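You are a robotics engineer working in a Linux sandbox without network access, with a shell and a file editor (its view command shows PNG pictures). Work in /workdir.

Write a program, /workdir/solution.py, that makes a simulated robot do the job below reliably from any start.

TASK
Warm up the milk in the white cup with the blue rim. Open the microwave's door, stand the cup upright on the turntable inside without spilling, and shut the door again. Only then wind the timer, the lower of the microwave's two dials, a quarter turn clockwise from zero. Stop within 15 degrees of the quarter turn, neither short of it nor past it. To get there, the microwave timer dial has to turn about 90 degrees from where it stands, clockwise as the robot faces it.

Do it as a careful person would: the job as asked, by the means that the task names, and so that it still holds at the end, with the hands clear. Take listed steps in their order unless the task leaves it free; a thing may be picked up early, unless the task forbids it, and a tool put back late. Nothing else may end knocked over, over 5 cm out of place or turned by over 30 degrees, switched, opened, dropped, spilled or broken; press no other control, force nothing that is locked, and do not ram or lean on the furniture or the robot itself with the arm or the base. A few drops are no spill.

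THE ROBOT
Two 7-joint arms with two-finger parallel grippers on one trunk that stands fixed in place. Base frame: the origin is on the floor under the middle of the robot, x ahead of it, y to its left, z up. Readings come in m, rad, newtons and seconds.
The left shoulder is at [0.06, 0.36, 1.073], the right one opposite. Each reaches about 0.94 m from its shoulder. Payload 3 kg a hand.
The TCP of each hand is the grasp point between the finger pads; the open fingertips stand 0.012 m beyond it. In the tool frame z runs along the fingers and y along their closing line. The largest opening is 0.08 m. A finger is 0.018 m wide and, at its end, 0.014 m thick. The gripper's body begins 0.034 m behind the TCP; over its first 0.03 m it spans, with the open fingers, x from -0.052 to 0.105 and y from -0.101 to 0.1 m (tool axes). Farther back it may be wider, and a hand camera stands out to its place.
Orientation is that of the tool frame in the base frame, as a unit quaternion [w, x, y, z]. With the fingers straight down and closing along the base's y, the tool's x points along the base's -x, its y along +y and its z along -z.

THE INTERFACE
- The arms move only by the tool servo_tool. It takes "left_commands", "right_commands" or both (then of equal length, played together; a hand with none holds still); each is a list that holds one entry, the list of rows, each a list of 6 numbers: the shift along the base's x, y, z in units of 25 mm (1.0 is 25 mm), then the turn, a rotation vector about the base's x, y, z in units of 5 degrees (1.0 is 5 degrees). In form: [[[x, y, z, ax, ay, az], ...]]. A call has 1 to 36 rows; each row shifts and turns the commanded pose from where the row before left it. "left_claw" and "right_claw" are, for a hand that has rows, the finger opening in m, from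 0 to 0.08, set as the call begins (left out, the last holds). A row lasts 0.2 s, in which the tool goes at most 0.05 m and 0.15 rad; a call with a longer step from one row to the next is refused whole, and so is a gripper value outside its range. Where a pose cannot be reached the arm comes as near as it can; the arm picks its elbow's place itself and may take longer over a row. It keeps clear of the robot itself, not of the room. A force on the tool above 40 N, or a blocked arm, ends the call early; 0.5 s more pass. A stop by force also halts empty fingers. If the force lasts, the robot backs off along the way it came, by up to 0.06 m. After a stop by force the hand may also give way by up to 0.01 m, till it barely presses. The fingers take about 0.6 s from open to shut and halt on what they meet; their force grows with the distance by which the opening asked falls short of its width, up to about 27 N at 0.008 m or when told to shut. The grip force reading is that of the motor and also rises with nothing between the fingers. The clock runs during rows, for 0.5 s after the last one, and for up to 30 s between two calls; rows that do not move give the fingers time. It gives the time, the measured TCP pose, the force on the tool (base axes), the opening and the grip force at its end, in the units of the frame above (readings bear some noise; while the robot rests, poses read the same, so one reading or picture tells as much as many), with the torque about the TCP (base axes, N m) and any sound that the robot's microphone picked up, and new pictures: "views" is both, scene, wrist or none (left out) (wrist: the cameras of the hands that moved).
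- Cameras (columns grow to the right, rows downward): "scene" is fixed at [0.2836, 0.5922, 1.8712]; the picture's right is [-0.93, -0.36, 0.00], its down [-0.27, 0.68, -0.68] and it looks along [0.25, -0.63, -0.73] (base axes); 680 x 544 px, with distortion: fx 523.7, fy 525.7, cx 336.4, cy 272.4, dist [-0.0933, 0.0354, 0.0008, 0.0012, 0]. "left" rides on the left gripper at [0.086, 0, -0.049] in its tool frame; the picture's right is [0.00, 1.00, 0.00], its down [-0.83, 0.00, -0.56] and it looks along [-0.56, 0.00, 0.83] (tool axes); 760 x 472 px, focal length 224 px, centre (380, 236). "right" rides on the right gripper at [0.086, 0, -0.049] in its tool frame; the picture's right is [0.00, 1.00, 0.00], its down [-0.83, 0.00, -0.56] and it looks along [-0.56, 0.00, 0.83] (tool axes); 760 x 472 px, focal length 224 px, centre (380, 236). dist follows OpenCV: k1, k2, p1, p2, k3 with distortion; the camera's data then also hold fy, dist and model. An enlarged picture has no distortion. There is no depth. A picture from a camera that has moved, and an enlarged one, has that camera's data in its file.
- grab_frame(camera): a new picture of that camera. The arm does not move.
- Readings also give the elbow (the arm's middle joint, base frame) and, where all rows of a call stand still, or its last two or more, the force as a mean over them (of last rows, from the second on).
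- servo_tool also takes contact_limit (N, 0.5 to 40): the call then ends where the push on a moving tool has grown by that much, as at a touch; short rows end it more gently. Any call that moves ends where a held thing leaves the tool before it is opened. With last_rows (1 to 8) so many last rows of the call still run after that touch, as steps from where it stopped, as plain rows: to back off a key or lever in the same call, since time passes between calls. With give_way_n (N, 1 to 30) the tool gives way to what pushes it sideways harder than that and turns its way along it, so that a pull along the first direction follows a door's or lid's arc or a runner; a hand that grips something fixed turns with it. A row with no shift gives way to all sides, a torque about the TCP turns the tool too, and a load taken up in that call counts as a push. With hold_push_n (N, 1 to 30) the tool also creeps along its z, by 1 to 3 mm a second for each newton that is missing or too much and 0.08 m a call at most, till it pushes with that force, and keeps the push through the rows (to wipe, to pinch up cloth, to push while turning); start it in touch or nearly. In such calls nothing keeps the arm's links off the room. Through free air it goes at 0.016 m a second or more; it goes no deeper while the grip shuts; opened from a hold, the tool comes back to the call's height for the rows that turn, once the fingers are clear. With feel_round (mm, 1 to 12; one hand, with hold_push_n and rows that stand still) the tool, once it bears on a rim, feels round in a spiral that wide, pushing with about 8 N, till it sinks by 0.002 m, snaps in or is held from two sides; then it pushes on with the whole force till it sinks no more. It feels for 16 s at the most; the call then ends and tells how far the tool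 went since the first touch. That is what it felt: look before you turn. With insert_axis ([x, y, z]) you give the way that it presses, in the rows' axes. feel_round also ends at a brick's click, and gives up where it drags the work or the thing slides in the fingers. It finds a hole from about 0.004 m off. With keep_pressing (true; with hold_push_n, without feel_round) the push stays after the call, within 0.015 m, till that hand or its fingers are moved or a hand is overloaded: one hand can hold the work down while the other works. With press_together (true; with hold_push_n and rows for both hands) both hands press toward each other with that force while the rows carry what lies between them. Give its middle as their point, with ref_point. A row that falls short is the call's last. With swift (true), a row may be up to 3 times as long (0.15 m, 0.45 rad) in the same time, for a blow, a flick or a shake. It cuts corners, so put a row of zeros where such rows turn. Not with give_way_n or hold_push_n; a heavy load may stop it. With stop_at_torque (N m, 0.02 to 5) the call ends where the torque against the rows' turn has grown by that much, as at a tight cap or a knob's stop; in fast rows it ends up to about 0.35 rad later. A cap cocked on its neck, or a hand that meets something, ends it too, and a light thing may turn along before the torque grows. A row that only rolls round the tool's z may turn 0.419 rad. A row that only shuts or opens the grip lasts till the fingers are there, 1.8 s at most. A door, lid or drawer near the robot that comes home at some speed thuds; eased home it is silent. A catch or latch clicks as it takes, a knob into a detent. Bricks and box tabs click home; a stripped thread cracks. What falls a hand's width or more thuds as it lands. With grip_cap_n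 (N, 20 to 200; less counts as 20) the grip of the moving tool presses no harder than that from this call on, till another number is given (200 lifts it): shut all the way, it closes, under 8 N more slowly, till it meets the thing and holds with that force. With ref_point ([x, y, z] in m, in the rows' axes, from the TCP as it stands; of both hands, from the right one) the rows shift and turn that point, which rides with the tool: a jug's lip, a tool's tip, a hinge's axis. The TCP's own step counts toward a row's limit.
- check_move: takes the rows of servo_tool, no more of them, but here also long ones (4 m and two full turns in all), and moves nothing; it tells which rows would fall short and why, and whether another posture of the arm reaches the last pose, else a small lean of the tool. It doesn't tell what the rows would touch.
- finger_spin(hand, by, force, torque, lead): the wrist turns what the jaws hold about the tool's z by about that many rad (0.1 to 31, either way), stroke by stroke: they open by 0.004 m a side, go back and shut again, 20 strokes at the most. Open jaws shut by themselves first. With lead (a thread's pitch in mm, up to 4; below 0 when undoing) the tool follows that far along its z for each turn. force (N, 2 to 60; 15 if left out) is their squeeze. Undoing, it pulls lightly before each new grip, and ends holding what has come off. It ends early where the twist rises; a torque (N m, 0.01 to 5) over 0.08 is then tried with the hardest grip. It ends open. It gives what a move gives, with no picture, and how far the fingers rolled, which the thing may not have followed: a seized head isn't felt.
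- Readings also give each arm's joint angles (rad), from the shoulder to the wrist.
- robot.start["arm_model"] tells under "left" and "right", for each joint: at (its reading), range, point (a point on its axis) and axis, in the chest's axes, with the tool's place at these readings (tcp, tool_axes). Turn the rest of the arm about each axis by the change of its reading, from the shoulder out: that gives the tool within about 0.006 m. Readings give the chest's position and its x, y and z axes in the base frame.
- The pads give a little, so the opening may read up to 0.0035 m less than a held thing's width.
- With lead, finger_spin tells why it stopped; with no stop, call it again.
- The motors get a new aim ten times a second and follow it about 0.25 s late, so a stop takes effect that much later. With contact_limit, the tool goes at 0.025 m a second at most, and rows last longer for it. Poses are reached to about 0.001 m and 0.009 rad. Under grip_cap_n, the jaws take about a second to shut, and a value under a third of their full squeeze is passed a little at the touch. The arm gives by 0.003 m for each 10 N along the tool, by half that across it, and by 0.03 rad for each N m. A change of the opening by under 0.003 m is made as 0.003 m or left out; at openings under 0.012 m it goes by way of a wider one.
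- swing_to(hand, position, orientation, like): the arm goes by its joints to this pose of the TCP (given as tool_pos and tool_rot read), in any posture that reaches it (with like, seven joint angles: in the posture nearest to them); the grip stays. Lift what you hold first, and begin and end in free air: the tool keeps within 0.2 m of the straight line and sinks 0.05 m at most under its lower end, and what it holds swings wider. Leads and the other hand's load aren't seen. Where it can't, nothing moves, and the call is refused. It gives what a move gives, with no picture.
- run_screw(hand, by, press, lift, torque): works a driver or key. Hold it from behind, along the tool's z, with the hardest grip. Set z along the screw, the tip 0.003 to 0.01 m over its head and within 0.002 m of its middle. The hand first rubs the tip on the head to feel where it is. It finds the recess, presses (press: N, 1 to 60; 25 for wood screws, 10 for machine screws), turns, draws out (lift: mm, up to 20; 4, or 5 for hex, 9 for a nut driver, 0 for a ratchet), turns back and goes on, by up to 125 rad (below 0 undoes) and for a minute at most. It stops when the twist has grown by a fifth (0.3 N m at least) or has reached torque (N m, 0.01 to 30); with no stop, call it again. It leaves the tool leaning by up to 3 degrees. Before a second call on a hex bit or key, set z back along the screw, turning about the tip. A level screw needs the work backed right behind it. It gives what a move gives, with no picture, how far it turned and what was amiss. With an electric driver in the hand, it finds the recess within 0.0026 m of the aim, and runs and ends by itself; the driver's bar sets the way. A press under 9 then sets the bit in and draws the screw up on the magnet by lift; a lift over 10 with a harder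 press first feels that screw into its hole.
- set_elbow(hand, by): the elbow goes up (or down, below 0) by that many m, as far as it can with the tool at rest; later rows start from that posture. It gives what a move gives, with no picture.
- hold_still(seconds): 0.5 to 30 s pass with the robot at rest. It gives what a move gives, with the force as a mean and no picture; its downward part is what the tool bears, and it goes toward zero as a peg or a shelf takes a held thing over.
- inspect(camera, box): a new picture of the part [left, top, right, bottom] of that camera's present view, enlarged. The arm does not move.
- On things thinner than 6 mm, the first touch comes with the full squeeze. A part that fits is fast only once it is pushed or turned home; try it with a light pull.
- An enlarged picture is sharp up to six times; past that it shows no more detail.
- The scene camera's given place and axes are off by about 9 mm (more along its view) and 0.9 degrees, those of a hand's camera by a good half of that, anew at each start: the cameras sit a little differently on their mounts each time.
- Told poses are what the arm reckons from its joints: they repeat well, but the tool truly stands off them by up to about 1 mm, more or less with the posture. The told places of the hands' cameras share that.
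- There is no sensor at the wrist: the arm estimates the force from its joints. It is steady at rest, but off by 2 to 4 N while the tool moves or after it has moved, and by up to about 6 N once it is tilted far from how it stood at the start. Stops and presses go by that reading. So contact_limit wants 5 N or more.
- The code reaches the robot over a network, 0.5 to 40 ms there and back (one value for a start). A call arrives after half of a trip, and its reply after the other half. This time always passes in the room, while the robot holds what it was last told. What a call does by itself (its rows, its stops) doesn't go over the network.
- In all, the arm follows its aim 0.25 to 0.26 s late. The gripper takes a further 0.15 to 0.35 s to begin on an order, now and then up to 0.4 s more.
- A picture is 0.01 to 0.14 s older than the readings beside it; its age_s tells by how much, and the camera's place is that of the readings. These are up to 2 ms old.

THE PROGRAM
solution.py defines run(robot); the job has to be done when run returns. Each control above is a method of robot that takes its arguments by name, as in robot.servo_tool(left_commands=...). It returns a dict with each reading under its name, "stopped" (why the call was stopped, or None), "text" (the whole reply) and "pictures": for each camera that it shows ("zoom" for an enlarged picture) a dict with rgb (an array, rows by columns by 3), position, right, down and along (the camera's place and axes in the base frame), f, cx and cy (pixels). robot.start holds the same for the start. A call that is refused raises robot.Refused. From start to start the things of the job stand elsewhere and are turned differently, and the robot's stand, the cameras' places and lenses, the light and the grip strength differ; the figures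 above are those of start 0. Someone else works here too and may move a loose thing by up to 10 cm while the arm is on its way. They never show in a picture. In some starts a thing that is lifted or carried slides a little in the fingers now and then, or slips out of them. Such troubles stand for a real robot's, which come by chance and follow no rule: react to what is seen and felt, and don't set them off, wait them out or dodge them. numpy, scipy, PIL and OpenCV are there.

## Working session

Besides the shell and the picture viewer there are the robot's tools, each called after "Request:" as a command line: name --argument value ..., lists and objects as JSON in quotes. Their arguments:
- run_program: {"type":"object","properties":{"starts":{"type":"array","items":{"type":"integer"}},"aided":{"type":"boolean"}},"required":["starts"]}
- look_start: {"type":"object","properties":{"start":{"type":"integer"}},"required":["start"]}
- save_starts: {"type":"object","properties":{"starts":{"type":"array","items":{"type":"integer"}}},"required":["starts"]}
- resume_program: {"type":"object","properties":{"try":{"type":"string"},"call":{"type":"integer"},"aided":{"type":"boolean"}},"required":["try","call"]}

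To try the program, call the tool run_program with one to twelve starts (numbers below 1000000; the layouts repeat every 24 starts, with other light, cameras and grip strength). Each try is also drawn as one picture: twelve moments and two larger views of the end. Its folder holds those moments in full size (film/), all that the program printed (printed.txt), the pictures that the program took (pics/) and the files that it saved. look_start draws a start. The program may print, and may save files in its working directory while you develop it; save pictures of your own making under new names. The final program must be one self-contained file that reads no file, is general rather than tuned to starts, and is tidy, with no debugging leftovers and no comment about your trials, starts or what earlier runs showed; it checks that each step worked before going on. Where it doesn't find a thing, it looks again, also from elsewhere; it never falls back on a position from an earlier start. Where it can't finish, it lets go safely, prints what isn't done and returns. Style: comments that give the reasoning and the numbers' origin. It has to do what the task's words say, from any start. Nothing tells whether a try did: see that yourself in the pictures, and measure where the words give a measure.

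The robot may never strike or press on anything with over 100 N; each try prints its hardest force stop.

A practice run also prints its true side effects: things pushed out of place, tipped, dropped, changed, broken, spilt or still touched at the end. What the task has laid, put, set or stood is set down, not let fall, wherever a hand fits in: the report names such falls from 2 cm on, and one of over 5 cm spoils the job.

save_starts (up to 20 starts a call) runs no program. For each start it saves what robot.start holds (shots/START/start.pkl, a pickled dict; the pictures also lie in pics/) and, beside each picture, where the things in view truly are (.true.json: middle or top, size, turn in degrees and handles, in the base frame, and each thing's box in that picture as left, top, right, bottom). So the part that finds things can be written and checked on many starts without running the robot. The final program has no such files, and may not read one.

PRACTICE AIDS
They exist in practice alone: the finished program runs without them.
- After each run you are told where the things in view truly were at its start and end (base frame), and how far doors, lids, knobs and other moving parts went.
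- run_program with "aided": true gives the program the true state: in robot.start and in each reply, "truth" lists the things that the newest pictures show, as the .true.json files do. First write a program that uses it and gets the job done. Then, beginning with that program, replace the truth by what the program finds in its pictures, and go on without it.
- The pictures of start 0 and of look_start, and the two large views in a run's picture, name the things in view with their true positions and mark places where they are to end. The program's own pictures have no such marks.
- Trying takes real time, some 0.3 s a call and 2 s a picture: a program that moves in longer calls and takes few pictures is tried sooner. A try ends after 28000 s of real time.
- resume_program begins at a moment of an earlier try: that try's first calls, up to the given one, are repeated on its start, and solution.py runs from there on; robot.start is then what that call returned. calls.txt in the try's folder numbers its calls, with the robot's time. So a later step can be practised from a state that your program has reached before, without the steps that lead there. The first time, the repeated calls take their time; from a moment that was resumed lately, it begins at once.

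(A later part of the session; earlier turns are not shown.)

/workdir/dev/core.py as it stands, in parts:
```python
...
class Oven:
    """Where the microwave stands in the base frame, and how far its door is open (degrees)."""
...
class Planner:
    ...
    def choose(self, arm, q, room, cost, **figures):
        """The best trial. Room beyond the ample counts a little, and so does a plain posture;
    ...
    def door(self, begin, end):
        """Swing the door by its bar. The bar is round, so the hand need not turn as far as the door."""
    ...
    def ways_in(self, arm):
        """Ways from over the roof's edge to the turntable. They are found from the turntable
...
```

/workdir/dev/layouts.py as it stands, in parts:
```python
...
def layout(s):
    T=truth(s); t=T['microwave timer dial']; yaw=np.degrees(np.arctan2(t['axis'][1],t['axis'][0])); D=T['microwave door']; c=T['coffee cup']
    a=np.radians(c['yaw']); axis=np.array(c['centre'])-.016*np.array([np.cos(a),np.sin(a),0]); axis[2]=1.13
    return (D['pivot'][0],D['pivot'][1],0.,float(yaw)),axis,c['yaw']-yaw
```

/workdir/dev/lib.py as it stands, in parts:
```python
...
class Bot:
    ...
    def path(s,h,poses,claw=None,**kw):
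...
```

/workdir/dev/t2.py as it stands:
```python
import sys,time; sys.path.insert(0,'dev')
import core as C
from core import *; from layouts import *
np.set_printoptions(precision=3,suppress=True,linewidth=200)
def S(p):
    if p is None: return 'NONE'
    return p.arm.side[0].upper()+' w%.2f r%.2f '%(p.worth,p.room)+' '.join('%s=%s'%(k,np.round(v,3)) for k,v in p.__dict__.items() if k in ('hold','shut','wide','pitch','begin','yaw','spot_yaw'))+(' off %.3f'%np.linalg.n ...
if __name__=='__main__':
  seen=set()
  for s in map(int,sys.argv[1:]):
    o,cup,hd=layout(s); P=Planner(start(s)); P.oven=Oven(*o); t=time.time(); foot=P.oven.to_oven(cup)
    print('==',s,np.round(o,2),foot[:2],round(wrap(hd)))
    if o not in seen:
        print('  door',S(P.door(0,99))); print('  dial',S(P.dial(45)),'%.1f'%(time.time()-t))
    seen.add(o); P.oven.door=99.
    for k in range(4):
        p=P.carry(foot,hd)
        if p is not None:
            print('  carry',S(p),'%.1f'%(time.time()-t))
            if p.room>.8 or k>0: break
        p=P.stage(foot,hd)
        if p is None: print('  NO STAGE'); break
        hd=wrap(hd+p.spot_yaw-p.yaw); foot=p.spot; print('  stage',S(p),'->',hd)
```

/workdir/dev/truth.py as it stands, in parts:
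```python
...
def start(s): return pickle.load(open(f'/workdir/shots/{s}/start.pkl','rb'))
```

Request:
run_program --starts '[28,29,30,31,33,34,39,40,41,43,44,47]' --aided true

```text
start 28: the program ran to its end; ended at 231 s after 152 calls; force stops 0; side effects: none; picture: runs/010_start28/film.png
truly, at the start (base frame, m): microwave door middle [0.706, 0.046, 1.001], turned to 0.0 degrees (shut 0.0, open 100.0); coffee cup middle [0.739, -0.165, 1.16], turned 113.0 degrees; microwave timer dial middle [0.678, -0.184, 0.957], turned to 0.0 degrees (shut 0.0, open 300.0)
truly, at the end (base frame, m): microwave door middle [0.706, 0.046, 1.001], turned to -0.0 degrees (shut 0.0, open 100.0); coffee cup middle [0.884, 0.021, 0.942], turned -131.0 degrees; microwave timer dial middle [0.678, -0.184, 0.957], turned to 81.4 degrees (shut 0.0, open 300.0)
truly, parts that move: microwave door turns from 0 (shut) to 100 (open) degrees: 0 at the start, 0 to 99 on the way, -0 at the end; microwave timer dial turns from 0 (shut) to 300 (open) degrees: 0 at the start, 0 to 86.2 on the way, 81.4 at the end; microwave power dial turns from 0 (shut) to 180 (open) degrees: 180 at the start, 180 to 180 on the way, 180 at the end; caraway drawer slides from 0 (shut) to 117 (open) mm: 0 at the start, 0 to 0 on the way, 0 at the end; nutmeg drawer slides from 0 (shut) to 117 (open) mm: 0 at the start, 0 to 0 on the way, 0 at the end; ginger drawer slides from 0 (shut) to 117 (open) mm: 0 at the start, 0 to 0 on the way, 0 at the end; paprika drawer slides from 0 (shut) to 117 (open) mm: 0 at the start, 0 to 0 on the way, 0 at the end; pepper drawer slides from 0 (shut) to 117 (open) mm: 0 at the start, 0 to 0 on the way, 0 at the end

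start 29: the program ran to its end; ended at 222 s after 134 calls; force stops 0; side effects: none; picture: runs/010_start29/film.png
truly, at the start (base frame, m): microwave door middle [0.706, 0.146, 1.001], turned to 0.0 degrees (shut 0.0, open 100.0); coffee cup middle [0.805, 0.075, 1.16], turned -62.0 degrees; microwave timer dial middle [0.678, -0.084, 0.957], turned to 0.0 degrees (shut 0.0, open 300.0); microwave power dial middle [0.678, -0.084, 1.054], turned to 180.0 degrees (shut 0.0, open 180.0)
truly, at the end (base frame, m): microwave door middle [0.706, 0.146, 1.001], turned to -0.0 degrees (shut 0.0, open 100.0); coffee cup middle [0.891, 0.133, 0.942], turned 74.0 degrees; microwave timer dial middle [0.678, -0.084, 0.957], turned to 83.0 degrees (shut 0.0, open 300.0)
truly, parts that move: microwave door turns from 0 (shut) to 100 (open) degrees: 0 at the start, 0 to 99 on the way, -0 at the end; microwave timer dial turns from 0 (shut) to 300 (open) degrees: 0 at the start, 0 to 87.6 on the way, 83 at the end; microwave power dial turns from 0 (shut) to 180 (open) degrees: 180 at the start, 180 to 180 on the way, 180 at the end; fennel drawer slides from 0 (shut) to 117 (open) mm: 0 at the start, 0 to 0 on the way, 0 at the end; ginger drawer slides from 0 (shut) to 117 (open) mm: 0 at the start, 0 to 0 on the way, 0 at the end; pepper drawer slides from 0 (shut) to 117 (open) mm: 0 at the start, 0 to 0 on the way, 0 at the end; caraway drawer slides from 0 (shut) to 117 (open) mm: 0 at the start, 0 to 0 on the way, 0 at the end; paprika drawer slides from 0 (shut) to 117 (open) mm: 0 at the start, 0 to 0 on the way, 0 at the end

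start 30: the program ran to its end; ended at 206 s after 127 calls; force stops 0; side effects: none; picture: runs/010_start30/film.png
truly, at the start (base frame, m): microwave door middle [0.806, -0.254, 1.001], turned to 0.0 degrees (shut 0.0, open 100.0); coffee cup middle [0.946, -0.299, 1.16], turned -1.0 degrees; microwave timer dial middle [0.778, -0.484, 0.957], turned to 0.0 degrees (shut 0.0, open 300.0)
truly, at the end (base frame, m): microwave door middle [0.806, -0.254, 1.001], turned to -0.0 degrees (shut 0.0, open 100.0); coffee cup middle [0.964, -0.278, 0.942], turned 60.0 degrees; microwave timer dial middle [0.778, -0.484, 0.957], turned to 82.4 degrees (shut 0.0, open 300.0)
truly, parts that move: microwave door turns from 0 (shut) to 100 (open) degrees: 0 at the start, 0 to 98.9 on the way, -0 at the end; microwave timer dial turns from 0 (shut) to 300 (open) degrees: 0 at the start, 0 to 86.5 on the way, 82.4 at the end; microwave power dial turns from 0 (shut) to 180 (open) degrees: 180 at the start, 180 to 180 on the way, 180 at the end; caraway drawer slides from 0 (shut) to 117 (open) mm: 0 at the start, 0 to 0 on the way, 0 at the end; pepper drawer slides from 0 (shut) to 117 (open) mm: 0 at the start, 0 to 0 on the way, 0 at the end; microwave turntable turns from 0 (shut) to 90 (open) degrees: 0 at the start, -6.1 to 864.8 on the way, 864.8 at the end; dresser left drawer slides from 0 (shut) to 328 (open) mm: 0 at the start, 0 to 0 on the way, 0 at the end; cloves drawer slides from 0 (shut) to 117 (open) mm: 0 at the start, 0 to 0 on the way, 0 at the end

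start 31: the program ran to its end; ended at 195 s after 117 calls; force stops 0; side effects: none; picture: runs/010_start31/film.png
truly, at the start (base frame, m): microwave door middle [0.756, 0.196, 1.001], turned to 0.0 degrees (shut 0.0, open 100.0); coffee cup middle [0.914, 0.265, 1.16], turned 17.0 degrees; microwave timer dial middle [0.728, -0.034, 0.957], turned to 0.0 degrees (shut 0.0, open 300.0)
truly, at the end (base frame, m): microwave door middle [0.756, 0.196, 1.001], turned to -0.0 degrees (shut 0.0, open 100.0); coffee cup middle [0.859, 0.267, 1.16], turned 35.0 degrees; microwave timer dial middle [0.728, -0.034, 0.957], turned to 82.4 degrees (shut 0.0, open 300.0)
truly, parts that move: microwave door turns from 0 (shut) to 100 (open) degrees: 0 at the start, 0 to 99.1 on the way, -0 at the end; microwave timer dial turns from 0 (shut) to 300 (open) degrees: 0 at the start, 0 to 86.3 on the way, 82.4 at the end; fennel drawer slides from 0 (shut) to 117 (open) mm: 0 at the start, 0 to 0 on the way, 0 at the end; ginger drawer slides from 0 (shut) to 117 (open) mm: 0 at the start, 0 to 0 on the way, 0 at the end; pepper drawer slides from 0 (shut) to 117 (open) mm: 0 at the start, 0 to 0 on the way, 0 at the end; microwave power dial turns from 0 (shut) to 180 (open) degrees: 180 at the start, 180 to 180 on the way, 180 at the end; caraway drawer slides from 0 (shut) to 117 (open) mm: 0 at the start, 0 to 0 on the way, 0 at the end; nutmeg drawer slides from 0 (shut) to 117 (open) mm: 0 at the start, 0 to 0 on the way, 0 at the end

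start 33: the program ran to its end; ended at 220 s after 133 calls; force stops 0; side effects: none; picture: runs/010_start33/film.png
truly, at the start (base frame, m): microwave door middle [0.706, -0.054, 1.001], turned to 0.0 degrees (shut 0.0, open 100.0); coffee cup middle [0.869, -0.294, 1.16], turned 79.0 degrees; microwave plate top [0.871, -0.063, 0.912], turned -90.0 degrees; microwave timer dial middle [0.678, -0.284, 0.957], turned to 0.0 degrees (shut 0.0, open 300.0)
truly, at the end (base frame, m): microwave door middle [0.706, -0.054, 1.001], turned to -0.0 degrees (shut 0.0, open 100.0); coffee cup middle [0.893, -0.091, 0.942], turned -161.0 degrees; microwave timer dial middle [0.678, -0.284, 0.957], turned to 81.2 degrees (shut 0.0, open 300.0)
truly, parts that move: microwave door turns from 0 (shut) to 100 (open) degrees: 0 at the start, 0 to 99.2 on the way, -0 at the end; microwave timer dial turns from 0 (shut) to 300 (open) degrees: 0 at the start, 0 to 85.6 on the way, 81.2 at the end; microwave power dial turns from 0 (shut) to 180 (open) degrees: 180 at the start, 180 to 180 on the way, 180 at the end; pepper drawer slides from 0 (shut) to 117 (open) mm: 0 at the start, 0 to 0 on the way, 0 at the end; caraway drawer slides from 0 (shut) to 117 (open) mm: 0 at the start, 0 to 0 on the way, 0 at the end; fennel drawer slides from 0 (shut) to 117 (open) mm: 0 at the start, 0 to 0 on the way, 0 at the end; ginger drawer slides from 0 (shut) to 117 (open) mm: 0 at the start, 0 to 0 on the way, 0 at the end; nutmeg drawer slides from 0 (shut) to 117 (open) mm: 0 at the start, 0 to 0 on the way, 0 at the end

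start 34: the program ran to its end; ended at 243 s after 147 calls; force stops 0; side effects: none; picture: runs/010_start34/film.png
truly, at the start (base frame, m): microwave door middle [0.706, -0.054, 1.001], turned to 0.0 degrees (shut 0.0, open 100.0); coffee cup middle [0.854, -0.164, 1.16], turned 147.0 degrees; microwave timer dial middle [0.678, -0.284, 0.957], turned to 0.0 degrees (shut 0.0, open 300.0); microwave power dial middle [0.678, -0.284, 1.054], turned to 180.0 degrees (shut 0.0, open 180.0); savory drawer middle [0.933, -0.397, 1.34], slid to 0.0 (shut 0.0, open 0.117); dinner plate middle [0.937, -0.471, 1.446], turned 179.0 degrees; dinner plate middle [0.939, -0.471, 1.455], turned 177.0 degrees; lovage drawer middle [0.933, -0.519, 1.34], slid to 0.0 (shut 0.0, open 0.117)
truly, at the end (base frame, m): microwave door middle [0.706, -0.054, 1.001], turned to -0.0 degrees (shut 0.0, open 100.0); coffee cup middle [0.883, -0.087, 0.942], turned -126.0 degrees; microwave timer dial middle [0.678, -0.284, 0.957], turned to 81.2 degrees (shut 0.0, open 300.0)
truly, parts that move: microwave door turns from 0 (shut) to 100 (open) degrees: 0 at the start, 0 to 99.2 on the way, -0 at the end; microwave timer dial turns from 0 (shut) to 300 (open) degrees: 0 at the start, 0 to 86.3 on the way, 81.2 at the end; microwave power dial turns from 0 (shut) to 180 (open) degrees: 180 at the start, 180 to 180 on the way, 180 at the end; savory drawer slides from 0 (shut) to 117 (open) mm: 0 at the start, 0 to 0 on the way, 0 at the end; lovage drawer slides from 0 (shut) to 117 (open) mm: 0 at the start, 0 to 0 on the way, 0 at the end; nutmeg drawer slides from 0 (shut) to 117 (open) mm: 0 at the start, 0 to 0 on the way, 0 at the end; caraway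 drawer slides from 0 (shut) to 117 (open) mm: 0 at the start, 0 to 0 on the way, 0 at the end; paprika drawer slides from 0 (shut) to 117 (open) mm: 0 at the start, 0 to 0 on the way, 0 at the end

start 39: the program ran to its end; ended at 27 s after 26 calls; force stops 0; side effects: none; picture: runs/010_start39/film.png
truly, at the start (base frame, m): microwave door middle [0.679, 0.249, 1.001], turned to 0.0 degrees (shut 0.0, open 100.0); coffee cup middle [0.803, 0.353, 1.16], turned 149.0 degrees; microwave timer dial middle [0.822, 0.067, 0.957], turned to 0.0 degrees (shut 0.0, open 300.0); fennel drawer middle [0.737, 0.512, 1.34], slid to 0.0 (shut 0.0, open 0.117); dinner plate middle [0.797, 0.472, 1.437], turned -136.0 degrees; dinner plate middle [0.798, 0.472, 1.428], turned -137.0 degrees; dinner plate middle [0.798, 0.472, 1.464], turned -134.0 degrees; dinner plate middle [0.798, 0.472, 1.446], turned -136.0 degrees; dinner plate middle [0.798, 0.473, 1.455], turned -134.0 degrees
truly, at the end (base frame, m): microwave door middle [0.679, 0.249, 1.001], turned to 0.0 degrees (shut 0.0, open 100.0); coffee cup middle [0.803, 0.353, 1.16], turned 149.0 degrees; microwave timer dial middle [0.822, 0.067, 0.957], turned to 0.0 degrees (shut 0.0, open 300.0); microwave power dial middle [0.822, 0.067, 1.054], turned to 180.0 degrees (shut 0.0, open 180.0); hand brush middle [0.353, 0.862, 0.924], turned -135.0 degrees; microwave turntable middle [0.802, 0.36, 0.908], turned to 0.0 degrees (shut 0.0, open 90.0); dresser left drawer middle [0.725, 0.259, 0.708], slid to 0.0 (shut 0.0, open 0.328)
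truly, parts that move: microwave door turns from 0 (shut) to 100 (open) degrees: 0 at the start, 0 to 0 on the way, 0 at the end; microwave timer dial turns from 0 (shut) to 300 (open) degrees: 0 at the start, 0 to 0 on the way, 0 at the end; fennel drawer slides from 0 (shut) to 117 (open) mm: 0 at the start, 0 to 0 on the way, 0 at the end; pepper drawer slides from 0 (shut) to 117 (open) mm: 0 at the start, 0 to 0 on the way, 0 at the end; ginger drawer slides from 0 (shut) to 117 (open) mm: 0 at the start, 0 to 0 on the way, 0 at the end; caraway drawer slides from 0 (shut) to 117 (open) mm: 0 at the start, 0 to 0 on the way, 0 at the end; paprika drawer slides from 0 (shut) to 117 (open) mm: 0 at the start, 0 to 0 on the way, 0 at the end; nutmeg drawer slides from 0 (shut) to 117 (open) mm: 0 at the start, 0 to 0 on the way, 0 at the end
ine 918, in run
    j=Job(robot); j.survey(); j.door(0,WIDE_OPEN); j.put(); j.door(j.T['microwave door']['now'],0); j.dial(); e=''
                              ~~~~~~^^^^^^^^^^^^^
  File "solution.py", line 859, in door
    p=P.door(begin,end); arm=p.arm; print('door',arm.side,p.room,p.hold,p.shut,p.wide)
                             ^^^^^
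AttributeError: 'NoneType' object has no attribute 'arm'

start 40: the program ran to its end; ended at 236 s after 148 calls; force stops 0; side effects: none; picture: runs/010_start40/film.png
truly, at the start (base frame, m): microwave door middle [0.749, 0.249, 1.001], turned to 0.0 degrees (shut 0.0, open 100.0); coffee cup middle [0.774, 0.392, 1.16], turned 125.0 degrees; microwave timer dial middle [0.892, 0.067, 0.957], turned to 0.0 degrees (shut 0.0, open 300.0)
truly, at the end (base frame, m): microwave door middle [0.749, 0.249, 1.001], turned to -0.0 degrees (shut 0.0, open 100.0); coffee cup middle [0.891, 0.293, 0.942], turned 165.0 degrees; microwave timer dial middle [0.892, 0.067, 0.957], turned to 80.4 degrees (shut 0.0, open 300.0); hand brush middle [0.424, 0.862, 0.924], turned -135.0 degrees
truly, parts that move: microwave door turns from 0 (shut) to 100 (open) degrees: 0 at the start, 0 to 99.2 on the way, -0 at the end; microwave timer dial turns from 0 (shut) to 300 (open) degrees: 0 at the start, 0 to 84.3 on the way, 80.4 at the end; microwave power dial turns from 0 (shut) to 180 (open) degrees: 180 at the start, 180 to 180 on the way, 180 at the end; caraway drawer slides from 0 (shut) to 117 (open) mm: 0 at the start, 0 to 0 on the way, 0 at the end; ginger drawer slides from 0 (shut) to 117 (open) mm: 0 at the start, 0 to 0 on the way, 0 at the end; pepper drawer slides from 0 (shut) to 117 (open) mm: 0 at the start, 0 to 0 on the way, 0 at the end; fennel drawer slides from 0 (shut) to 117 (open) mm: 0 at the start, 0 to 0 on the way, 0 at the end; nutmeg drawer slides from 0 (shut) to 117 (open) mm: 0 at the start, 0 to 0 on the way, 0 at the end

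start 41: the program ran to its end; ended at 230 s after 143 calls; force stops 0; side effects: none; picture: runs/010_start41/film.png
truly, at the start (base frame, m): microwave door middle [0.756, 0.196, 1.001], turned to 0.0 degrees (shut 0.0, open 100.0); coffee cup middle [0.823, -0.053, 1.16], turned 98.0 degrees; microwave timer dial middle [0.728, -0.034, 0.957], turned to 0.0 degrees (shut 0.0, open 300.0)
truly, at the end (base frame, m): microwave door middle [0.756, 0.196, 1.001], turned to -0.0 degrees (shut 0.0, open 100.0); coffee cup middle [0.915, 0.147, 0.942], turned 169.0 degrees; microwave timer dial middle [0.728, -0.034, 0.957], turned to 82.3 degrees (shut 0.0, open 300.0)
truly, parts that move: microwave door turns from 0 (shut) to 100 (open) degrees: 0 at the start, 0 to 98.9 on the way, -0 at the end; microwave timer dial turns from 0 (shut) to 300 (open) degrees: 0 at the start, 0 to 86.7 on the way, 82.3 at the end; ginger drawer slides from 0 (shut) to 117 (open) mm: 0 at the start, 0 to 0 on the way, 0 at the end; fennel drawer slides from 0 (shut) to 117 (open) mm: 0 at the start, 0 to 0 on the way, 0 at the end; caraway drawer slides from 0 (shut) to 117 (open) mm: 0 at the start, 0 to 0 on the way, 0 at the end; pepper drawer slides from 0 (shut) to 117 (open) mm: 0 at the start, 0 to 0 on the way, 0 at the end; microwave power dial turns from 0 (shut) to 180 (open) degrees: 180 at the start, 180 to 180 on the way, 180 at the end; paprika drawer slides from 0 (shut) to 117 (open) mm: 0 at the start, 0 to 0 on the way, 0 at the end

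start 43: the program ran to its end; ended at 227 s after 135 calls; force stops 0; side effects: none; picture: runs/010_start43/film.png
truly, at the start (base frame, m): microwave door middle [0.706, -0.004, 1.001], turned to 0.0 degrees (shut 0.0, open 100.0); coffee cup middle [0.823, -0.261, 1.16], turned -5.0 degrees; microwave timer dial middle [0.678, -0.234, 0.957], turned to 0.0 degrees (shut 0.0, open 300.0); microwave power dial middle [0.678, -0.234, 1.054], turned to 180.0 degrees (shut 0.0, open 180.0)
truly, at the end (base frame, m): microwave door middle [0.706, -0.004, 1.001], turned to -0.0 degrees (shut 0.0, open 100.0); coffee cup middle [0.857, -0.003, 0.942], turned 150.0 degrees; microwave timer dial middle [0.678, -0.234, 0.957], turned to 81.3 degrees (shut 0.0, open 300.0)
truly, parts that move: microwave door turns from 0 (shut) to 100 (open) degrees: 0 at the start, 0 to 98.9 on the way, -0 at the end; microwave timer dial turns from 0 (shut) to 300 (open) degrees: 0 at the start, 0 to 86.2 on the way, 81.3 at the end; microwave power dial turns from 0 (shut) to 180 (open) degrees: 180 at the start, 180 to 180 on the way, 180 at the end; pepper drawer slides from 0 (shut) to 117 (open) mm: 0 at the start, 0 to 0 on the way, 0 at the end; caraway drawer slides from 0 (shut) to 117 (open) mm: 0 at the start, 0 to 0 on the way, 0 at the end; nutmeg drawer slides from 0 (shut) to 117 (open) mm: 0 at the start, 0 to 0 on the way, 0 at the end; microwave turntable turns from 0 (shut) to 90 (open) degrees: 0 at the start, 0 to 955.7 on the way, 955.7 at the end; cloves drawer slides from 0 (shut) to 117 (open) mm: 0 at the start, 0 to 0 on the way, 0 at the end

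start 44: the program ran to its end; ended at 241 s after 151 calls; force stops 0; side effects: none; picture: runs/010_start44/film.png
truly, at the start (base frame, m): microwave door middle [0.756, 0.096, 1.001], turned to 0.0 degrees (shut 0.0, open 100.0); coffee cup middle [0.879, -0.109, 1.16], turned -118.0 degrees; microwave timer dial middle [0.728, -0.134, 0.957], turned to 0.0 degrees (shut 0.0, open 300.0)
truly, at the end (base frame, m): microwave door middle [0.756, 0.096, 1.001], turned to -0.0 degrees (shut 0.0, open 100.0); coffee cup middle [0.95, 0.046, 0.942], turned 8.0 degrees; microwave timer dial middle [0.728, -0.134, 0.957], turned to 82.8 degrees (shut 0.0, open 300.0)
truly, parts that move: microwave door turns from 0 (shut) to 100 (open) degrees: 0 at the start, 0 to 98.9 on the way, -0 at the end; microwave timer dial turns from 0 (shut) to 300 (open) degrees: 0 at the start, 0 to 86.6 on the way, 82.8 at the end; ginger drawer slides from 0 (shut) to 117 (open) mm: 0 at the start, 0 to 0 on the way, 0 at the end; microwave power dial turns from 0 (shut) to 180 (open) degrees: 180 at the start, 180 to 180 on the way, 180 at the end; caraway drawer slides from 0 (shut) to 117 (open) mm: 0 at the start, 0 to 0 on the way, 0 at the end; fennel drawer slides from 0 (shut) to 117 (open) mm: 0 at the start, 0 to 0 on the way, 0 at the end; pepper drawer slides from 0 (shut) to 117 (open) mm: 0 at the start, 0 to 0 on the way, 0 at the end; paprika drawer slides from 0 (shut) to 117 (open) mm: 0 at the start, 0 to 0 on the way, 0 at the end

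start 47: the program ran to its end; ended at 282 s after 172 calls; force stops 0; side effects: none; picture: runs/010_start47/film.png
truly, at the start (base frame, m): microwave door middle [0.706, -0.054, 1.001], turned to 0.0 degrees (shut 0.0, open 100.0); coffee cup middle [0.875, -0.207, 1.16], turned -87.0 degrees; microwave timer dial middle [0.678, -0.284, 0.957], turned to 0.0 degrees (shut 0.0, open 300.0); microwave power dial middle [0.678, -0.284, 1.054], turned to 180.0 degrees (shut 0.0, open 180.0)
truly, at the end (base frame, m): microwave door middle [0.706, -0.054, 1.001], turned to -0.0 degrees (shut 0.0, open 100.0); coffee cup middle [0.855, -0.067, 0.942], turned -165.0 degrees; microwave timer dial middle [0.678, -0.284, 0.957], turned to 81.0 degrees (shut 0.0, open 300.0)
truly, parts that move: microwave door turns from 0 (shut) to 100 (open) degrees: 0 at the start, 0 to 99.2 on the way, -0 at the end; microwave timer dial turns from 0 (shut) to 300 (open) degrees: 0 at the start, 0 to 86.2 on the way, 81 at the end; microwave power dial turns from 0 (shut) to 180 (open) degrees: 180 at the start, 180 to 180 on the way, 180 at the end; fennel drawer slides from 0 (shut) to 117 (open) mm: 0 at the start, 0 to 0 on the way, 0 at the end; pepper drawer slides from 0 (shut) to 117 (open) mm: 0 at the start, 0 to 0 on the way, 0 at the end; ginger drawer slides from 0 (shut) to 117 (open) mm: 0 at the start, 0 to 0 on the way, 0 at the end; caraway drawer slides from 0 (shut) to 117 (open) mm: 0 at the start, 0 to 0 on the way, 0 at the end; nutmeg drawer slides from 0 (shut) to 117 (open) mm: 0 at the start, 0 to 0 on the way, 0 at the end
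```

```bash
cd /workdir; grep -v "reach\|^True" runs/010_start31/log.txt | sed -n '/^door now 9/,/^door left/p' | cut -c1-210 | head -60; for s in 28 29 30 33 34 40 41 43 44 47; do echo == $s; grep -E "HOP|^door [lr]|^stage|^carry|^dial [lr]|MOVED|TRAVEL|   cup [0-9]" runs/010_start$s/log.txt | sed -e 's/(array(\[[^]]*\]), np.float64//' | cut -c1-130 | awk '/   cup/{printf "%s|", $0; next} {print}' | sed -e 's/  */ /g'; done
```

```text
door now 99.1
look left [ 0.2   30.    46.     0.     0.046]
carry left [ 0.1567 -0.1077  1.13  ] 17.0 0.9738220897587865 [12.      0.      0.05    0.0055] 0.0 [ 0.155 -0.181  0.912] 10.0
   play 4 t 79.2 left [0.8453, 0.2602, 1.1841] F [1.2, -4.3, 4.4] T [-0.34, 0.93, 0.38] gap 0.0799 0.0 stop None []
   play 6 t 81.0 left [0.8928, 0.2598, 1.1796] F [3.3, -1.7, 3.0] T [-0.37, 0.86, 0.12] gap 0.0799 0.0 stop None []
   play 6 t 83.1 left [0.8928, 0.2603, 1.18] F [3.0, -2.1, 3.7] T [-0.41, 0.93, 0.17] gap 0.0671 36.0 stop None []
gap 0.0671
   play 2 t 84.1 left [0.8928, 0.26, 1.1822] F [4.6, -1.6, 2.9] T [-0.37, 1.13, 0.06] gap 0.0671 36.1 stop None []
   cup 0 (array([ 0.1567, -0.1087,  1.132 ]), np.float64(17.0)) 0 off [ 0.    -0.001 -0.001]
   play 5 t 85.7 left [0.8498, 0.26, 1.1829] F [3.3, -1.9, -0.4] T [-0.2, 0.76, 0.25] gap 0.0671 36.4 stop None []
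   play 16 t 87.6 left [0.7876, 0.2608, 1.1871] F [1.6, -0.2, 4.5] T [-0.3, 0.82, -0.02] gap 0.0044 0.2 stop stopped in row 7 (left hand): the held thing left the tool; the commanded pose is now the measured on
False
   cup 2 (array([ 0.1039, -0.1102,  1.13  ]), np.float64(35.0)) 0 off [ 0.1639 -0.0025 -0.015 ]
   play 13 t 90.9 left [0.6766, 0.1859, 1.1955] F [5.2, -0.9, 3.9] T [-0.33, 1.11, 0.28] gap 0.0 26.9 stop None []
   cup 3 (array([ 0.1039, -0.1102,  1.13  ]), np.float64(35.0)) 0 off [ 0.1639  0.0708 -0.015 ]
   play 20 t 95.5 left [0.6766, 0.1857, 0.97] F [3.0, -1.8, 3.3] T [-0.35, 0.83, 0.46] gap 0.0 26.6 stop None []
   cup 4 (array([ 0.1039, -0.1102,  1.13  ]), np.float64(35.0)) 0 off [0.1639 0.0708 0.21  ]
   play 15 t 99.0 left [0.8422, 0.1774, 0.9695] F [1.9, -0.1, 3.7] T [-0.5, 0.87, 0.02] gap 0.0 27.1 stop None []
   play 6 t 100.8 left [0.8911, 0.1855, 0.9693] F [2.1, -2.7, 2.3] T [-0.33, 0.67, 0.32] gap 0.0 27.7 stop None []
   cup 6 (array([ 0.1039, -0.1102,  1.13  ]), np.float64(35.0)) 0 off [-0.0511  0.0708  0.21  ]
   play 15 t 104.3 left [0.8915, 0.1854, 0.9589] F [2.3, -1.6, 4.0] T [-0.24, 0.89, 0.49] gap 0.0 27.3 stop None []
down True
   play 6 t 106.8 left [0.8915, 0.1854, 0.9589] F [2.3, -1.6, 3.9] T [-0.23, 0.89, 0.49] gap 0.08 0.1 stop None []
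   play 6 t 108.6 left [0.8422, 0.1776, 0.9694] F [4.0, -1.1, 2.9] T [-0.29, 0.98, 0.12] gap 0.08 0.0 stop None []
   play 15 t 112.1 left [0.6761, 0.186, 0.9695] F [3.4, -0.4, 3.5] T [-0.2, 0.87, 0.12] gap 0.08 0.0 stop None []
   cup (array([ 0.1039, -0.1102,  1.13  ]), np.float64(35.0)) 0
   play 12 t 115.1 left [0.6768, 0.186, 1.1948] F [2.5, 0.7, 1.0] T [-0.33, 0.65, -0.25] gap 0.08 0.1 stop None []
door left 1.1229115724563599 [ 68.    180.      1.074] 0.0 0.0
== 28
door left 1.1229115724563599 [ 68. 180. 1.074] 0.0 0.0
carry right [ 0.0533 -0.3977 1.13 ] 113.0 1.1362357275052506 [26. 0. 0.043 0.008] 52.5 [ 0.155 -0.181 0.912] 0.0
 HOP 0.028 right True [-1.452 0.953 1.96 1.855 -0.691 0.466 -2.908] [-1.4052 1.0422 1.982 1.8393 -0.8523 0.5237 -2.819
 HOP 0.059 right False [-1.604 1.182 1.827 1.871 -0.976 0.225 -3.054] [-1.5318 1.3808 1.9246 1.8344 -1.2991 0.3936 -2.89
 HOP 0.027 right True [-1.319 1.318 1.735 2.096 -1.049 0.48 -3.391] [-1.2996 1.4101 1.7675 2.0828 -1.1508 0.5534 -3.344
TRAVEL FAILED
 HOP 0.021 right True [-1.431 1.25 1.71 2.185 -1.005 0.466 -3.06 ] [-1.4197 1.3189 1.7272 2.1767 -1.0943 0.5166 -3.007
carry right [ 0.0533 -0.3977 1.13 ] 113.0 1.1362357275052506 [26. 0. 0.043 0.008] 52.5 [ 0.155 -0.181 0.912] 0.0
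 HOP 0.021 right True [-1.314 1.34 1.745 2.089 -1.073 0.503 -3.379] [-1.2996 1.4101 1.7675 2.0828 -1.1508 0.5534 -3.344
 cup 0 (113.0)) 0 off [ 0.001 -0.001 -0.002]| cup 2 (113.0)) 0 off [ 0.0013 -0.002 0. ]| cup 3 (80.0)) 0 off [ 0.0002 -0.0008 0. ]| cup 4 (84.0)) 2 off [ 0.0023 0.0001 -0.002 ]| cup 6 (65.0)) 2 off [ 0.0012 -0.0005 -0.002 ]|door left 1.1229115724563599 [ 68. 180. 1.074] 0.0 0.0
dial left 1.399999976158142 0.0 -22.5
== 29
door left 1.0177492438725655 [ 68. 180. 1.074] 0.0 0.0
carry right [ 0.1055 -0.2289 1.13 ] -62.0 1.2677310705184937 [18. 0. 0.046 0.0065] -7.5 [ 0.155 -0.181 0.912] 0.0
 cup 0 (-62.0)) 0 off [ 0. 0. -0.001]| cup 2 (-62.0)) 0 off [0.0005 0. 0. ]| cup 3 (-55.0)) 0 off [-0.0002 0.0001 -0.001 ]| cup 4 (-55.0)) 0 off [-0.0002 0.0001 -0.001 ]| cup 6 (-55.0)) 1 off [-0.0002 0.0001 -0.001 ]|door left 1.0828520205111025 [ 68. 180. 1.074] 0.0 0.0
dial right 1.399999976158142 0.0 -22.5
== 30
door right 0.7498971819877625 [22. 0. 1.] -15.0 25.0
carry right [ 0.138 -0.2167 1.13 ] -1.0 1.0872426862328477 [18. 0. 0.046 0.0065] 0.0 [ 0.18 -0.181 0.912] 0.0
 cup 0 (-1.0)) 0 off [-0.001 0. 0. ]| cup 2 (2.0)) 0 off [ 0.007 0.0002 -0.009 ]| cup 3 (-18.0)) 0 off [ 0.0068 -0.0021 -0.009 ]| cup 4 (-18.0)) 0 off [ 0.0068 -0.0021 -0.008 ]| cup 6 (0.0)) 35 off [-0.016 0. -0.031]|door right 0.9764582407863731 [22. 0. 1.] 0.0 20.0
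dial right 0.6951688656812882 0.0 -22.5
== 33
 HOP 0.021 left True [ 0.166 0.026 0.101 2.32 1.871 0.935 -0.164] [-0.1418 0.0282 0.412 2.3198 1.8699 0.928 -0.1666
door left 1.1229115724563599 [ 68. 180. 1.074] 0.0 0.0
carry right [ 0.1739 -0.4277 1.13 ] 79.0 1.2329925677993083 [26. 0. 0.043 0.008] 22.5 [ 0.135 -0.181 0.912] -10.0
 cup 0 (79.0)) 0 off [ 0.001 -0.002 0. ]| cup 2 (82.0)) 2 off [ 0.0018 -0.0011 -0.001 ]| cup 3 (54.0)) 3 off [ 0.0026 -0.0019 -0.003 ]| cup 4 (54.0)) 3 off [ 0.0036 -0.0019 -0.002 ]| cup 6 (54.0)) 3 off [ 0.0026 -0.0019 -0.003 ]|door left 1.1229115724563599 [ 68. 180. 1.074] 0.0 0.0
dial left 1.399999976158142 0.0 -22.5
== 34
door left 1.1229115724563599 [ 68. 180. 1.074] 0.0 0.0
stage right [ 0.1754 -0.2907 1.13 ] 147.0 0.6784367561340332 [20. 0. 0.062 0.004] 0.0 [ 0.085 -0.1685 1.13 ] -50
 cup 0 (143.0)) 0 off [ 0.0014 -0.0009 -0.001 ]| cup 2 (94.0)) 1 off [ 0.0001 -0.0015 -0.001 ]|carry right [ 0.0851 -0.17 1.13 ] 94.0 1.0381544665856797 [18. 0. 0.046 0.0065] 37.5 [ 0.1583 -0.1685 0.912 ] 0.0
 cup 0 (94.0)) 0 off [0.001 0. 0. ]| cup 2 (94.0)) 0 off [0.0011 0. 0. ]| cup 3 (56.0)) 0 off [ 0.0011 -0.0008 0. ]| cup 4 (56.0)) 0 off [ 0.0011 -0.0018 0. ]| cup 6 (56.0)) 0 off [-0.0003 -0.0008 -0.001 ]|door left 1.1229115724563599 [ 68. 180. 1.074] 0.0 0.0
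dial left 1.399999976158142 0.0 -22.5
== 40
door left 0.7682105898857117 [ 68. 180. 1.074] -15.0 -15.0
stage left [ 0.1295 -0.1041 1.13 ] 80.0 1.943886160850525 [26. 0. 0.043 0.008] 40.0 [ 0.085 -0.221 1.13 ] -10
 cup 0 (80.0)) 0 off [0. 0. 0.]| cup 2 (30.0)) 0 off [-0.0006 -0.0013 0. ]|carry left [ 0.0844 -0.2223 1.13 ] 30.0 0.6620568849823691 [18. 0. 0.046 0.0065] 0.0 [ 0.1 -0.181 0.912] 20.0
 cup 0 (31.0)) 0 off [ 0.0001 -0.0017 0. ]| cup 2 (31.0)) 0 off [-0.0004 -0.0009 0. ]| cup 3 (51.0)) 0 off [ 0.0004 -0.0007 -0.001 ]| cup 4 (51.0)) 0 off [ 0.0004 -0.0007 0. ]| cup 6 (51.0)) 0 off [ 0.0009 -0.0018 0. ]|door left 0.7682105898857117 [ 68. 180. 1.074] -15.0 -15.0
dial right 1.0527624837983076 0.0 -22.5
 HOP 0.058 left False [-1.721 -0.682 1.422 1.414 0.175 1.403 0.468] [-1.784 -0.884 1.2813 1.406 0.432 1.4553 0.327
== 41
door left 1.1229115724563599 [ 68. 180. 1.074] 0.0 0.0
stage left [ 0.0832 -0.4368 1.13 ] 98.0 1.1193503578548687 [ 52. 180. 0.053 0. ] -40.0 [ 0.085 -0.181 1.13 ] -50
 cup 0 (98.0)) 0 off [-0.001 -0.001 0. ]| cup 2 (89.0)) 0 off [-0.0003 -0.001 0. ]|carry left [ 0.0847 -0.182 1.13 ] 89.0 1.2677310705184937 [18. 0. 0.046 0.0065] 30.0 [ 0.135 -0.181 0.912] 10.0
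 cup 0 (89.0)) 0 off [ 0.001 -0.001 0. ]| cup 2 (89.0)) 0 off [ 0.0017 -0.001 0. ]| cup 3 (69.0)) 0 off [ 0.0003 -0.0009 0. ]| cup 4 (69.0)) 0 off [ 0.0003 -0.0009 -0.001 ]| cup 6 (69.0)) 0 off [ 0.0003 -0.0009 0. ]|door left 1.1229115724563599 [ 68. 180. 1.074] 0.0 0.0
dial right 1.399999976158142 0.0 -22.5
== 43
door left 1.1229115724563599 [ 68. 180. 1.074] 0.0 0.0
carry right [ 0.1151 -0.4276 1.13 ] -5.0 1.007460265843474 [18. 0. 0.046 0.0065] 0.0 [ 0.18 -0.181 0.912] -10.0
 HOP 0.035 right True [-1.103 0.597 2.136 2.058 -2.334 0.888 -1.714] [-1.0069 0.7006 2.1019 2.073 -2.3752 0.961 -1.788
 cup 0 (-4.0)) 0 off [ 0.001 -0.0013 -0.001 ]| cup 2 (-4.0)) 0 off [ 0.001 -0.0013 0. ]| cup 3 (5.0)) 0 off [ 0.0011 -0.0004 0. ]| cup 4 (6.0)) 0 off [ 0.0001 -0.0007 -0.001 ]| cup 6 (-14.0)) 0 off [ 0.0005 -0.0011 -0.001 ]|door left 1.1229115724563599 [ 68. 180. 1.074] 0.0 0.0
dial left 1.399999976158142 0.0 -22.5
== 44
 HOP 0.017 right True [ 0.97 0.035 -0.106 2.189 -1.892 0.909 -0.867] [ 0.7311 0.0338 0.1337 2.1896 -1.8956 0.9132 -0.872
door left 1.1600680990474377 [ 55. 180. 1.069] 0.0 0.0
stage right [ 0.1445 -0.3629 1.13 ] -118.0 1.1303033097223802 [ 52. 180. 0.053 0. ] 20.0 [ 0.085 -0.221 1.13 ] 50
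 cup 0 (-118.0)) 0 off [0.001 0. 0. ]| cup 2 (-88.0)) 0 off [-0.0006 -0. 0. ]|carry right [ 0.0844 -0.221 1.13 ] -88.0 1.2677310705184937 [18. 0. 0.046 0.0065] -30.0 [ 0.141 -0.2035 0.912 ] -
 cup 0 (-88.0)) 0 off [ 0. 0. -0.001]| cup 2 (-89.0)) 0 off [0.0007 0. 0. ]| cup 3 (-69.0)) 0 off [0.0003 0.0004 0. ]| cup 4 (-69.0)) 0 off [0.0003 0.0004 0. ]| cup 6 (-69.0)) 0 off [0.0002 0.0004 0. ]|door left 1.1229115724563599 [ 68. 180. 1.074] 0.0 0.0
dial left 1.399999976158142 0.0 -22.5
== 47
 HOP 0.015 left True [-0.363 0.033 0.635 2.32 1.868 0.92 -0.168] [-0.1415 0.0283 0.4113 2.32 1.8697 0.9284 -0.1668
door left 1.1229115724563599 [ 68. 180. 1.074] 0.0 0.0
stage right [ 0.1822 -0.309 1.13 ] -87.0 0.966070830821991 [5. 0. 0.065 0.004] 0.0 [ 0.085 -0.181 1.13 ] 70
 HOP 0.108 right False [-1.351 -0.696 0.712 2.068 0.967 0.798 0.787] [-1.7246 -0.9562 0.8079 2.0374 1.3076 1.0942 0.65
 HOP 0.083 right False [-1.223 -0.511 0.953 2.053 1.408 0.288 1.403] [-1.4951 -0.7588 1.0377 2.046 1.6266 0.5437 1.38
 cup 0 (-87.0)) 0 off [0. 0.001 0. ]| cup 2 (-17.0)) 0 off [-0.0013 -0.0003 0. ]|carry right [ 0.0837 -0.1813 1.13 ] -17.0 1.0355561971664429 [12. 0. 0.05 0.0055] -15.0 [ 0.18 -0.181 0.912] -10.
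 cup 0 (-17.0)) 0 off [ 0.001 -0.001 0. ]| cup 2 (-17.0)) 0 off [0.0007 0. 0. ]| cup 3 (-12.0)) 0 off [0.0003 0.0003 0. ]| cup 4 (-12.0)) 0 off [ 0.0013 0.0003 -0.001 ]| cup 6 (-12.0)) 0 off [ 0.0003 0.0003 -0.001 ]|door left 1.1229115724563599 [ 68. 180. 1.074] 0.0 0.0
dial left 1.399999976158142 0.0 -22.5
```

```bash
cd /workdir
cat > dev/t3.py <<'EOF'
import sys,time; sys.path.insert(0,'dev')
from t2 import *
for s in map(int,sys.argv[1:]):
    o,cup,hd=layout(s); P=Planner(start(s)); P.oven=Oven(*o); print('==',s,o)
    for a,b in ((0,99),(0,90),(0,80),(0,70),(0,60),(60,99),(70,99),(80,99),(85,99)):
        print(a,b,S(P.door(a,b)))
    for d in (99,90,80,70):
        P.oven.door=d
        for arm in P.arms:
            w=P.ways_in(arm); p=P.choose(arm,w[0],w[1],w[2],spot=w[4],spot_yaw=w[5],gate=w[6],hold=w[3]); print(d,arm.side,len(w[0]),S(p))
EOF
python dev/t3.py 15 16 3
```

```text
== 15 (0.547, 0.361, 0.0, 45.0)
0 99 NONE
0 90 L w0.56 r0.59 hold=[ 68.    180.      1.074] shut=-15.0 wide=-15.0
0 80 L w1.06 r1.12 hold=[ 68.    180.      1.074] shut=0.0 wide=0.0
0 70 L w1.09 r1.25 hold=[ 55.    180.      1.069] shut=0.0 wide=0.0
0 60 R w1.15 r1.75 hold=[ 55.    180.      1.069] shut=0.0 wide=0.0
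60 99 NONE
70 99 NONE
80 99 NONE
85 99 L w0.24 r0.30 hold=[ 68.    180.      1.074] shut=-15.0 wide=-15.0
99 left 118 L w0.76 r1.01 spot_yaw=20.0 hold=[26.     0.     0.043  0.008] off 0.045
99 right 0 NONE
90 left 12 L w0.26 r0.63 spot_yaw=30.0 hold=[18.     0.     0.046  0.006] off 0.065
90 right 0 NONE
80 left 0 NONE
80 right 0 NONE
70 left 0 NONE
70 right 0 NONE
== 16 (0.618, 0.361, 0.0, 45.0)
0 99 L w0.77 r0.77 hold=[ 68.    180.      1.074] shut=-15.0 wide=-15.0
0 90 L w1.04 r1.00 hold=[ 68.    180.      1.074] shut=0.0 wide=0.0
0 80 L w1.07 r1.07 hold=[ 55.    180.      1.069] shut=0.0 wide=0.0
0 70 L w1.13 r1.74 hold=[ 55.    180.      1.069] shut=0.0 wide=0.0
0 60 L w1.15 r1.75 hold=[ 55.    180.      1.069] shut=0.0 wide=0.0
60 99 L w0.76 r0.77 hold=[ 68.    180.      1.074] shut=-15.0 wide=-15.0
70 99 L w0.77 r0.77 hold=[ 68.    180.      1.074] shut=-15.0 wide=-15.0
80 99 L w0.77 r0.77 hold=[ 68.    180.      1.074] shut=-15.0 wide=-15.0
85 99 L w0.75 r0.74 hold=[ 68.    180.      1.074] shut=-15.0 wide=-15.0
99 left 21 L w0.37 r0.76 spot_yaw=20.0 hold=[18.     0.     0.046  0.006] off 0.080
99 right 0 NONE
90 left 0 NONE
90 right 0 NONE
80 left 0 NONE
80 right 0 NONE
70 left 0 NONE
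70 right 0 NONE
== 3 (0.792, -0.082, 0.0, 0.0)
0 99 R w0.45 r0.75 hold=[22.  0.  1.] shut=-15.0 wide=25.0
0 90 R w0.86 r1.20 hold=[22.  0.  1.] shut=-15.0 wide=5.0
0 80 R w0.99 r1.20 hold=[22.  0.  1.] shut=-15.0 wide=-15.0
0 70 R w1.03 r1.04 hold=[ 68.    180.      1.074] shut=0.0 wide=0.0
0 60 R w1.08 r1.55 hold=[ 55.    180.      1.069] shut=0.0 wide=0.0
60 99 L w1.13 r1.57 hold=[ 55.    180.      1.069] shut=0.0 wide=0.0
70 99 L w1.09 r1.75 hold=[ 42.    180.      1.068] shut=0.0 wide=0.0
80 99 L w1.14 r1.75 hold=[ 42.    180.      1.068] shut=0.0 wide=0.0
85 99 L w1.16 r1.75 hold=[ 55.    180.      1.069] shut=0.0 wide=0.0
99 left 0 NONE
99 right 120 R w1.01 r1.02 spot_yaw=-10.0 hold=[18.     0.     0.046  0.006] off 0.000
90 left 0 NONE
90 right 120 R w0.99 r1.02 spot_yaw=-10.0 hold=[18.     0.     0.046  0.006] off 0.000
80 left 0 NONE
80 right 120 R w0.92 r1.07 spot_yaw=-10.0 hold=[18.     0.     0.046  0.006] off 0.025
70 left 0 NONE
70 right 56 R w0.76 r1.16 spot_yaw=0.0 hold=[26.     0.     0.043  0.008] off 0.045
```

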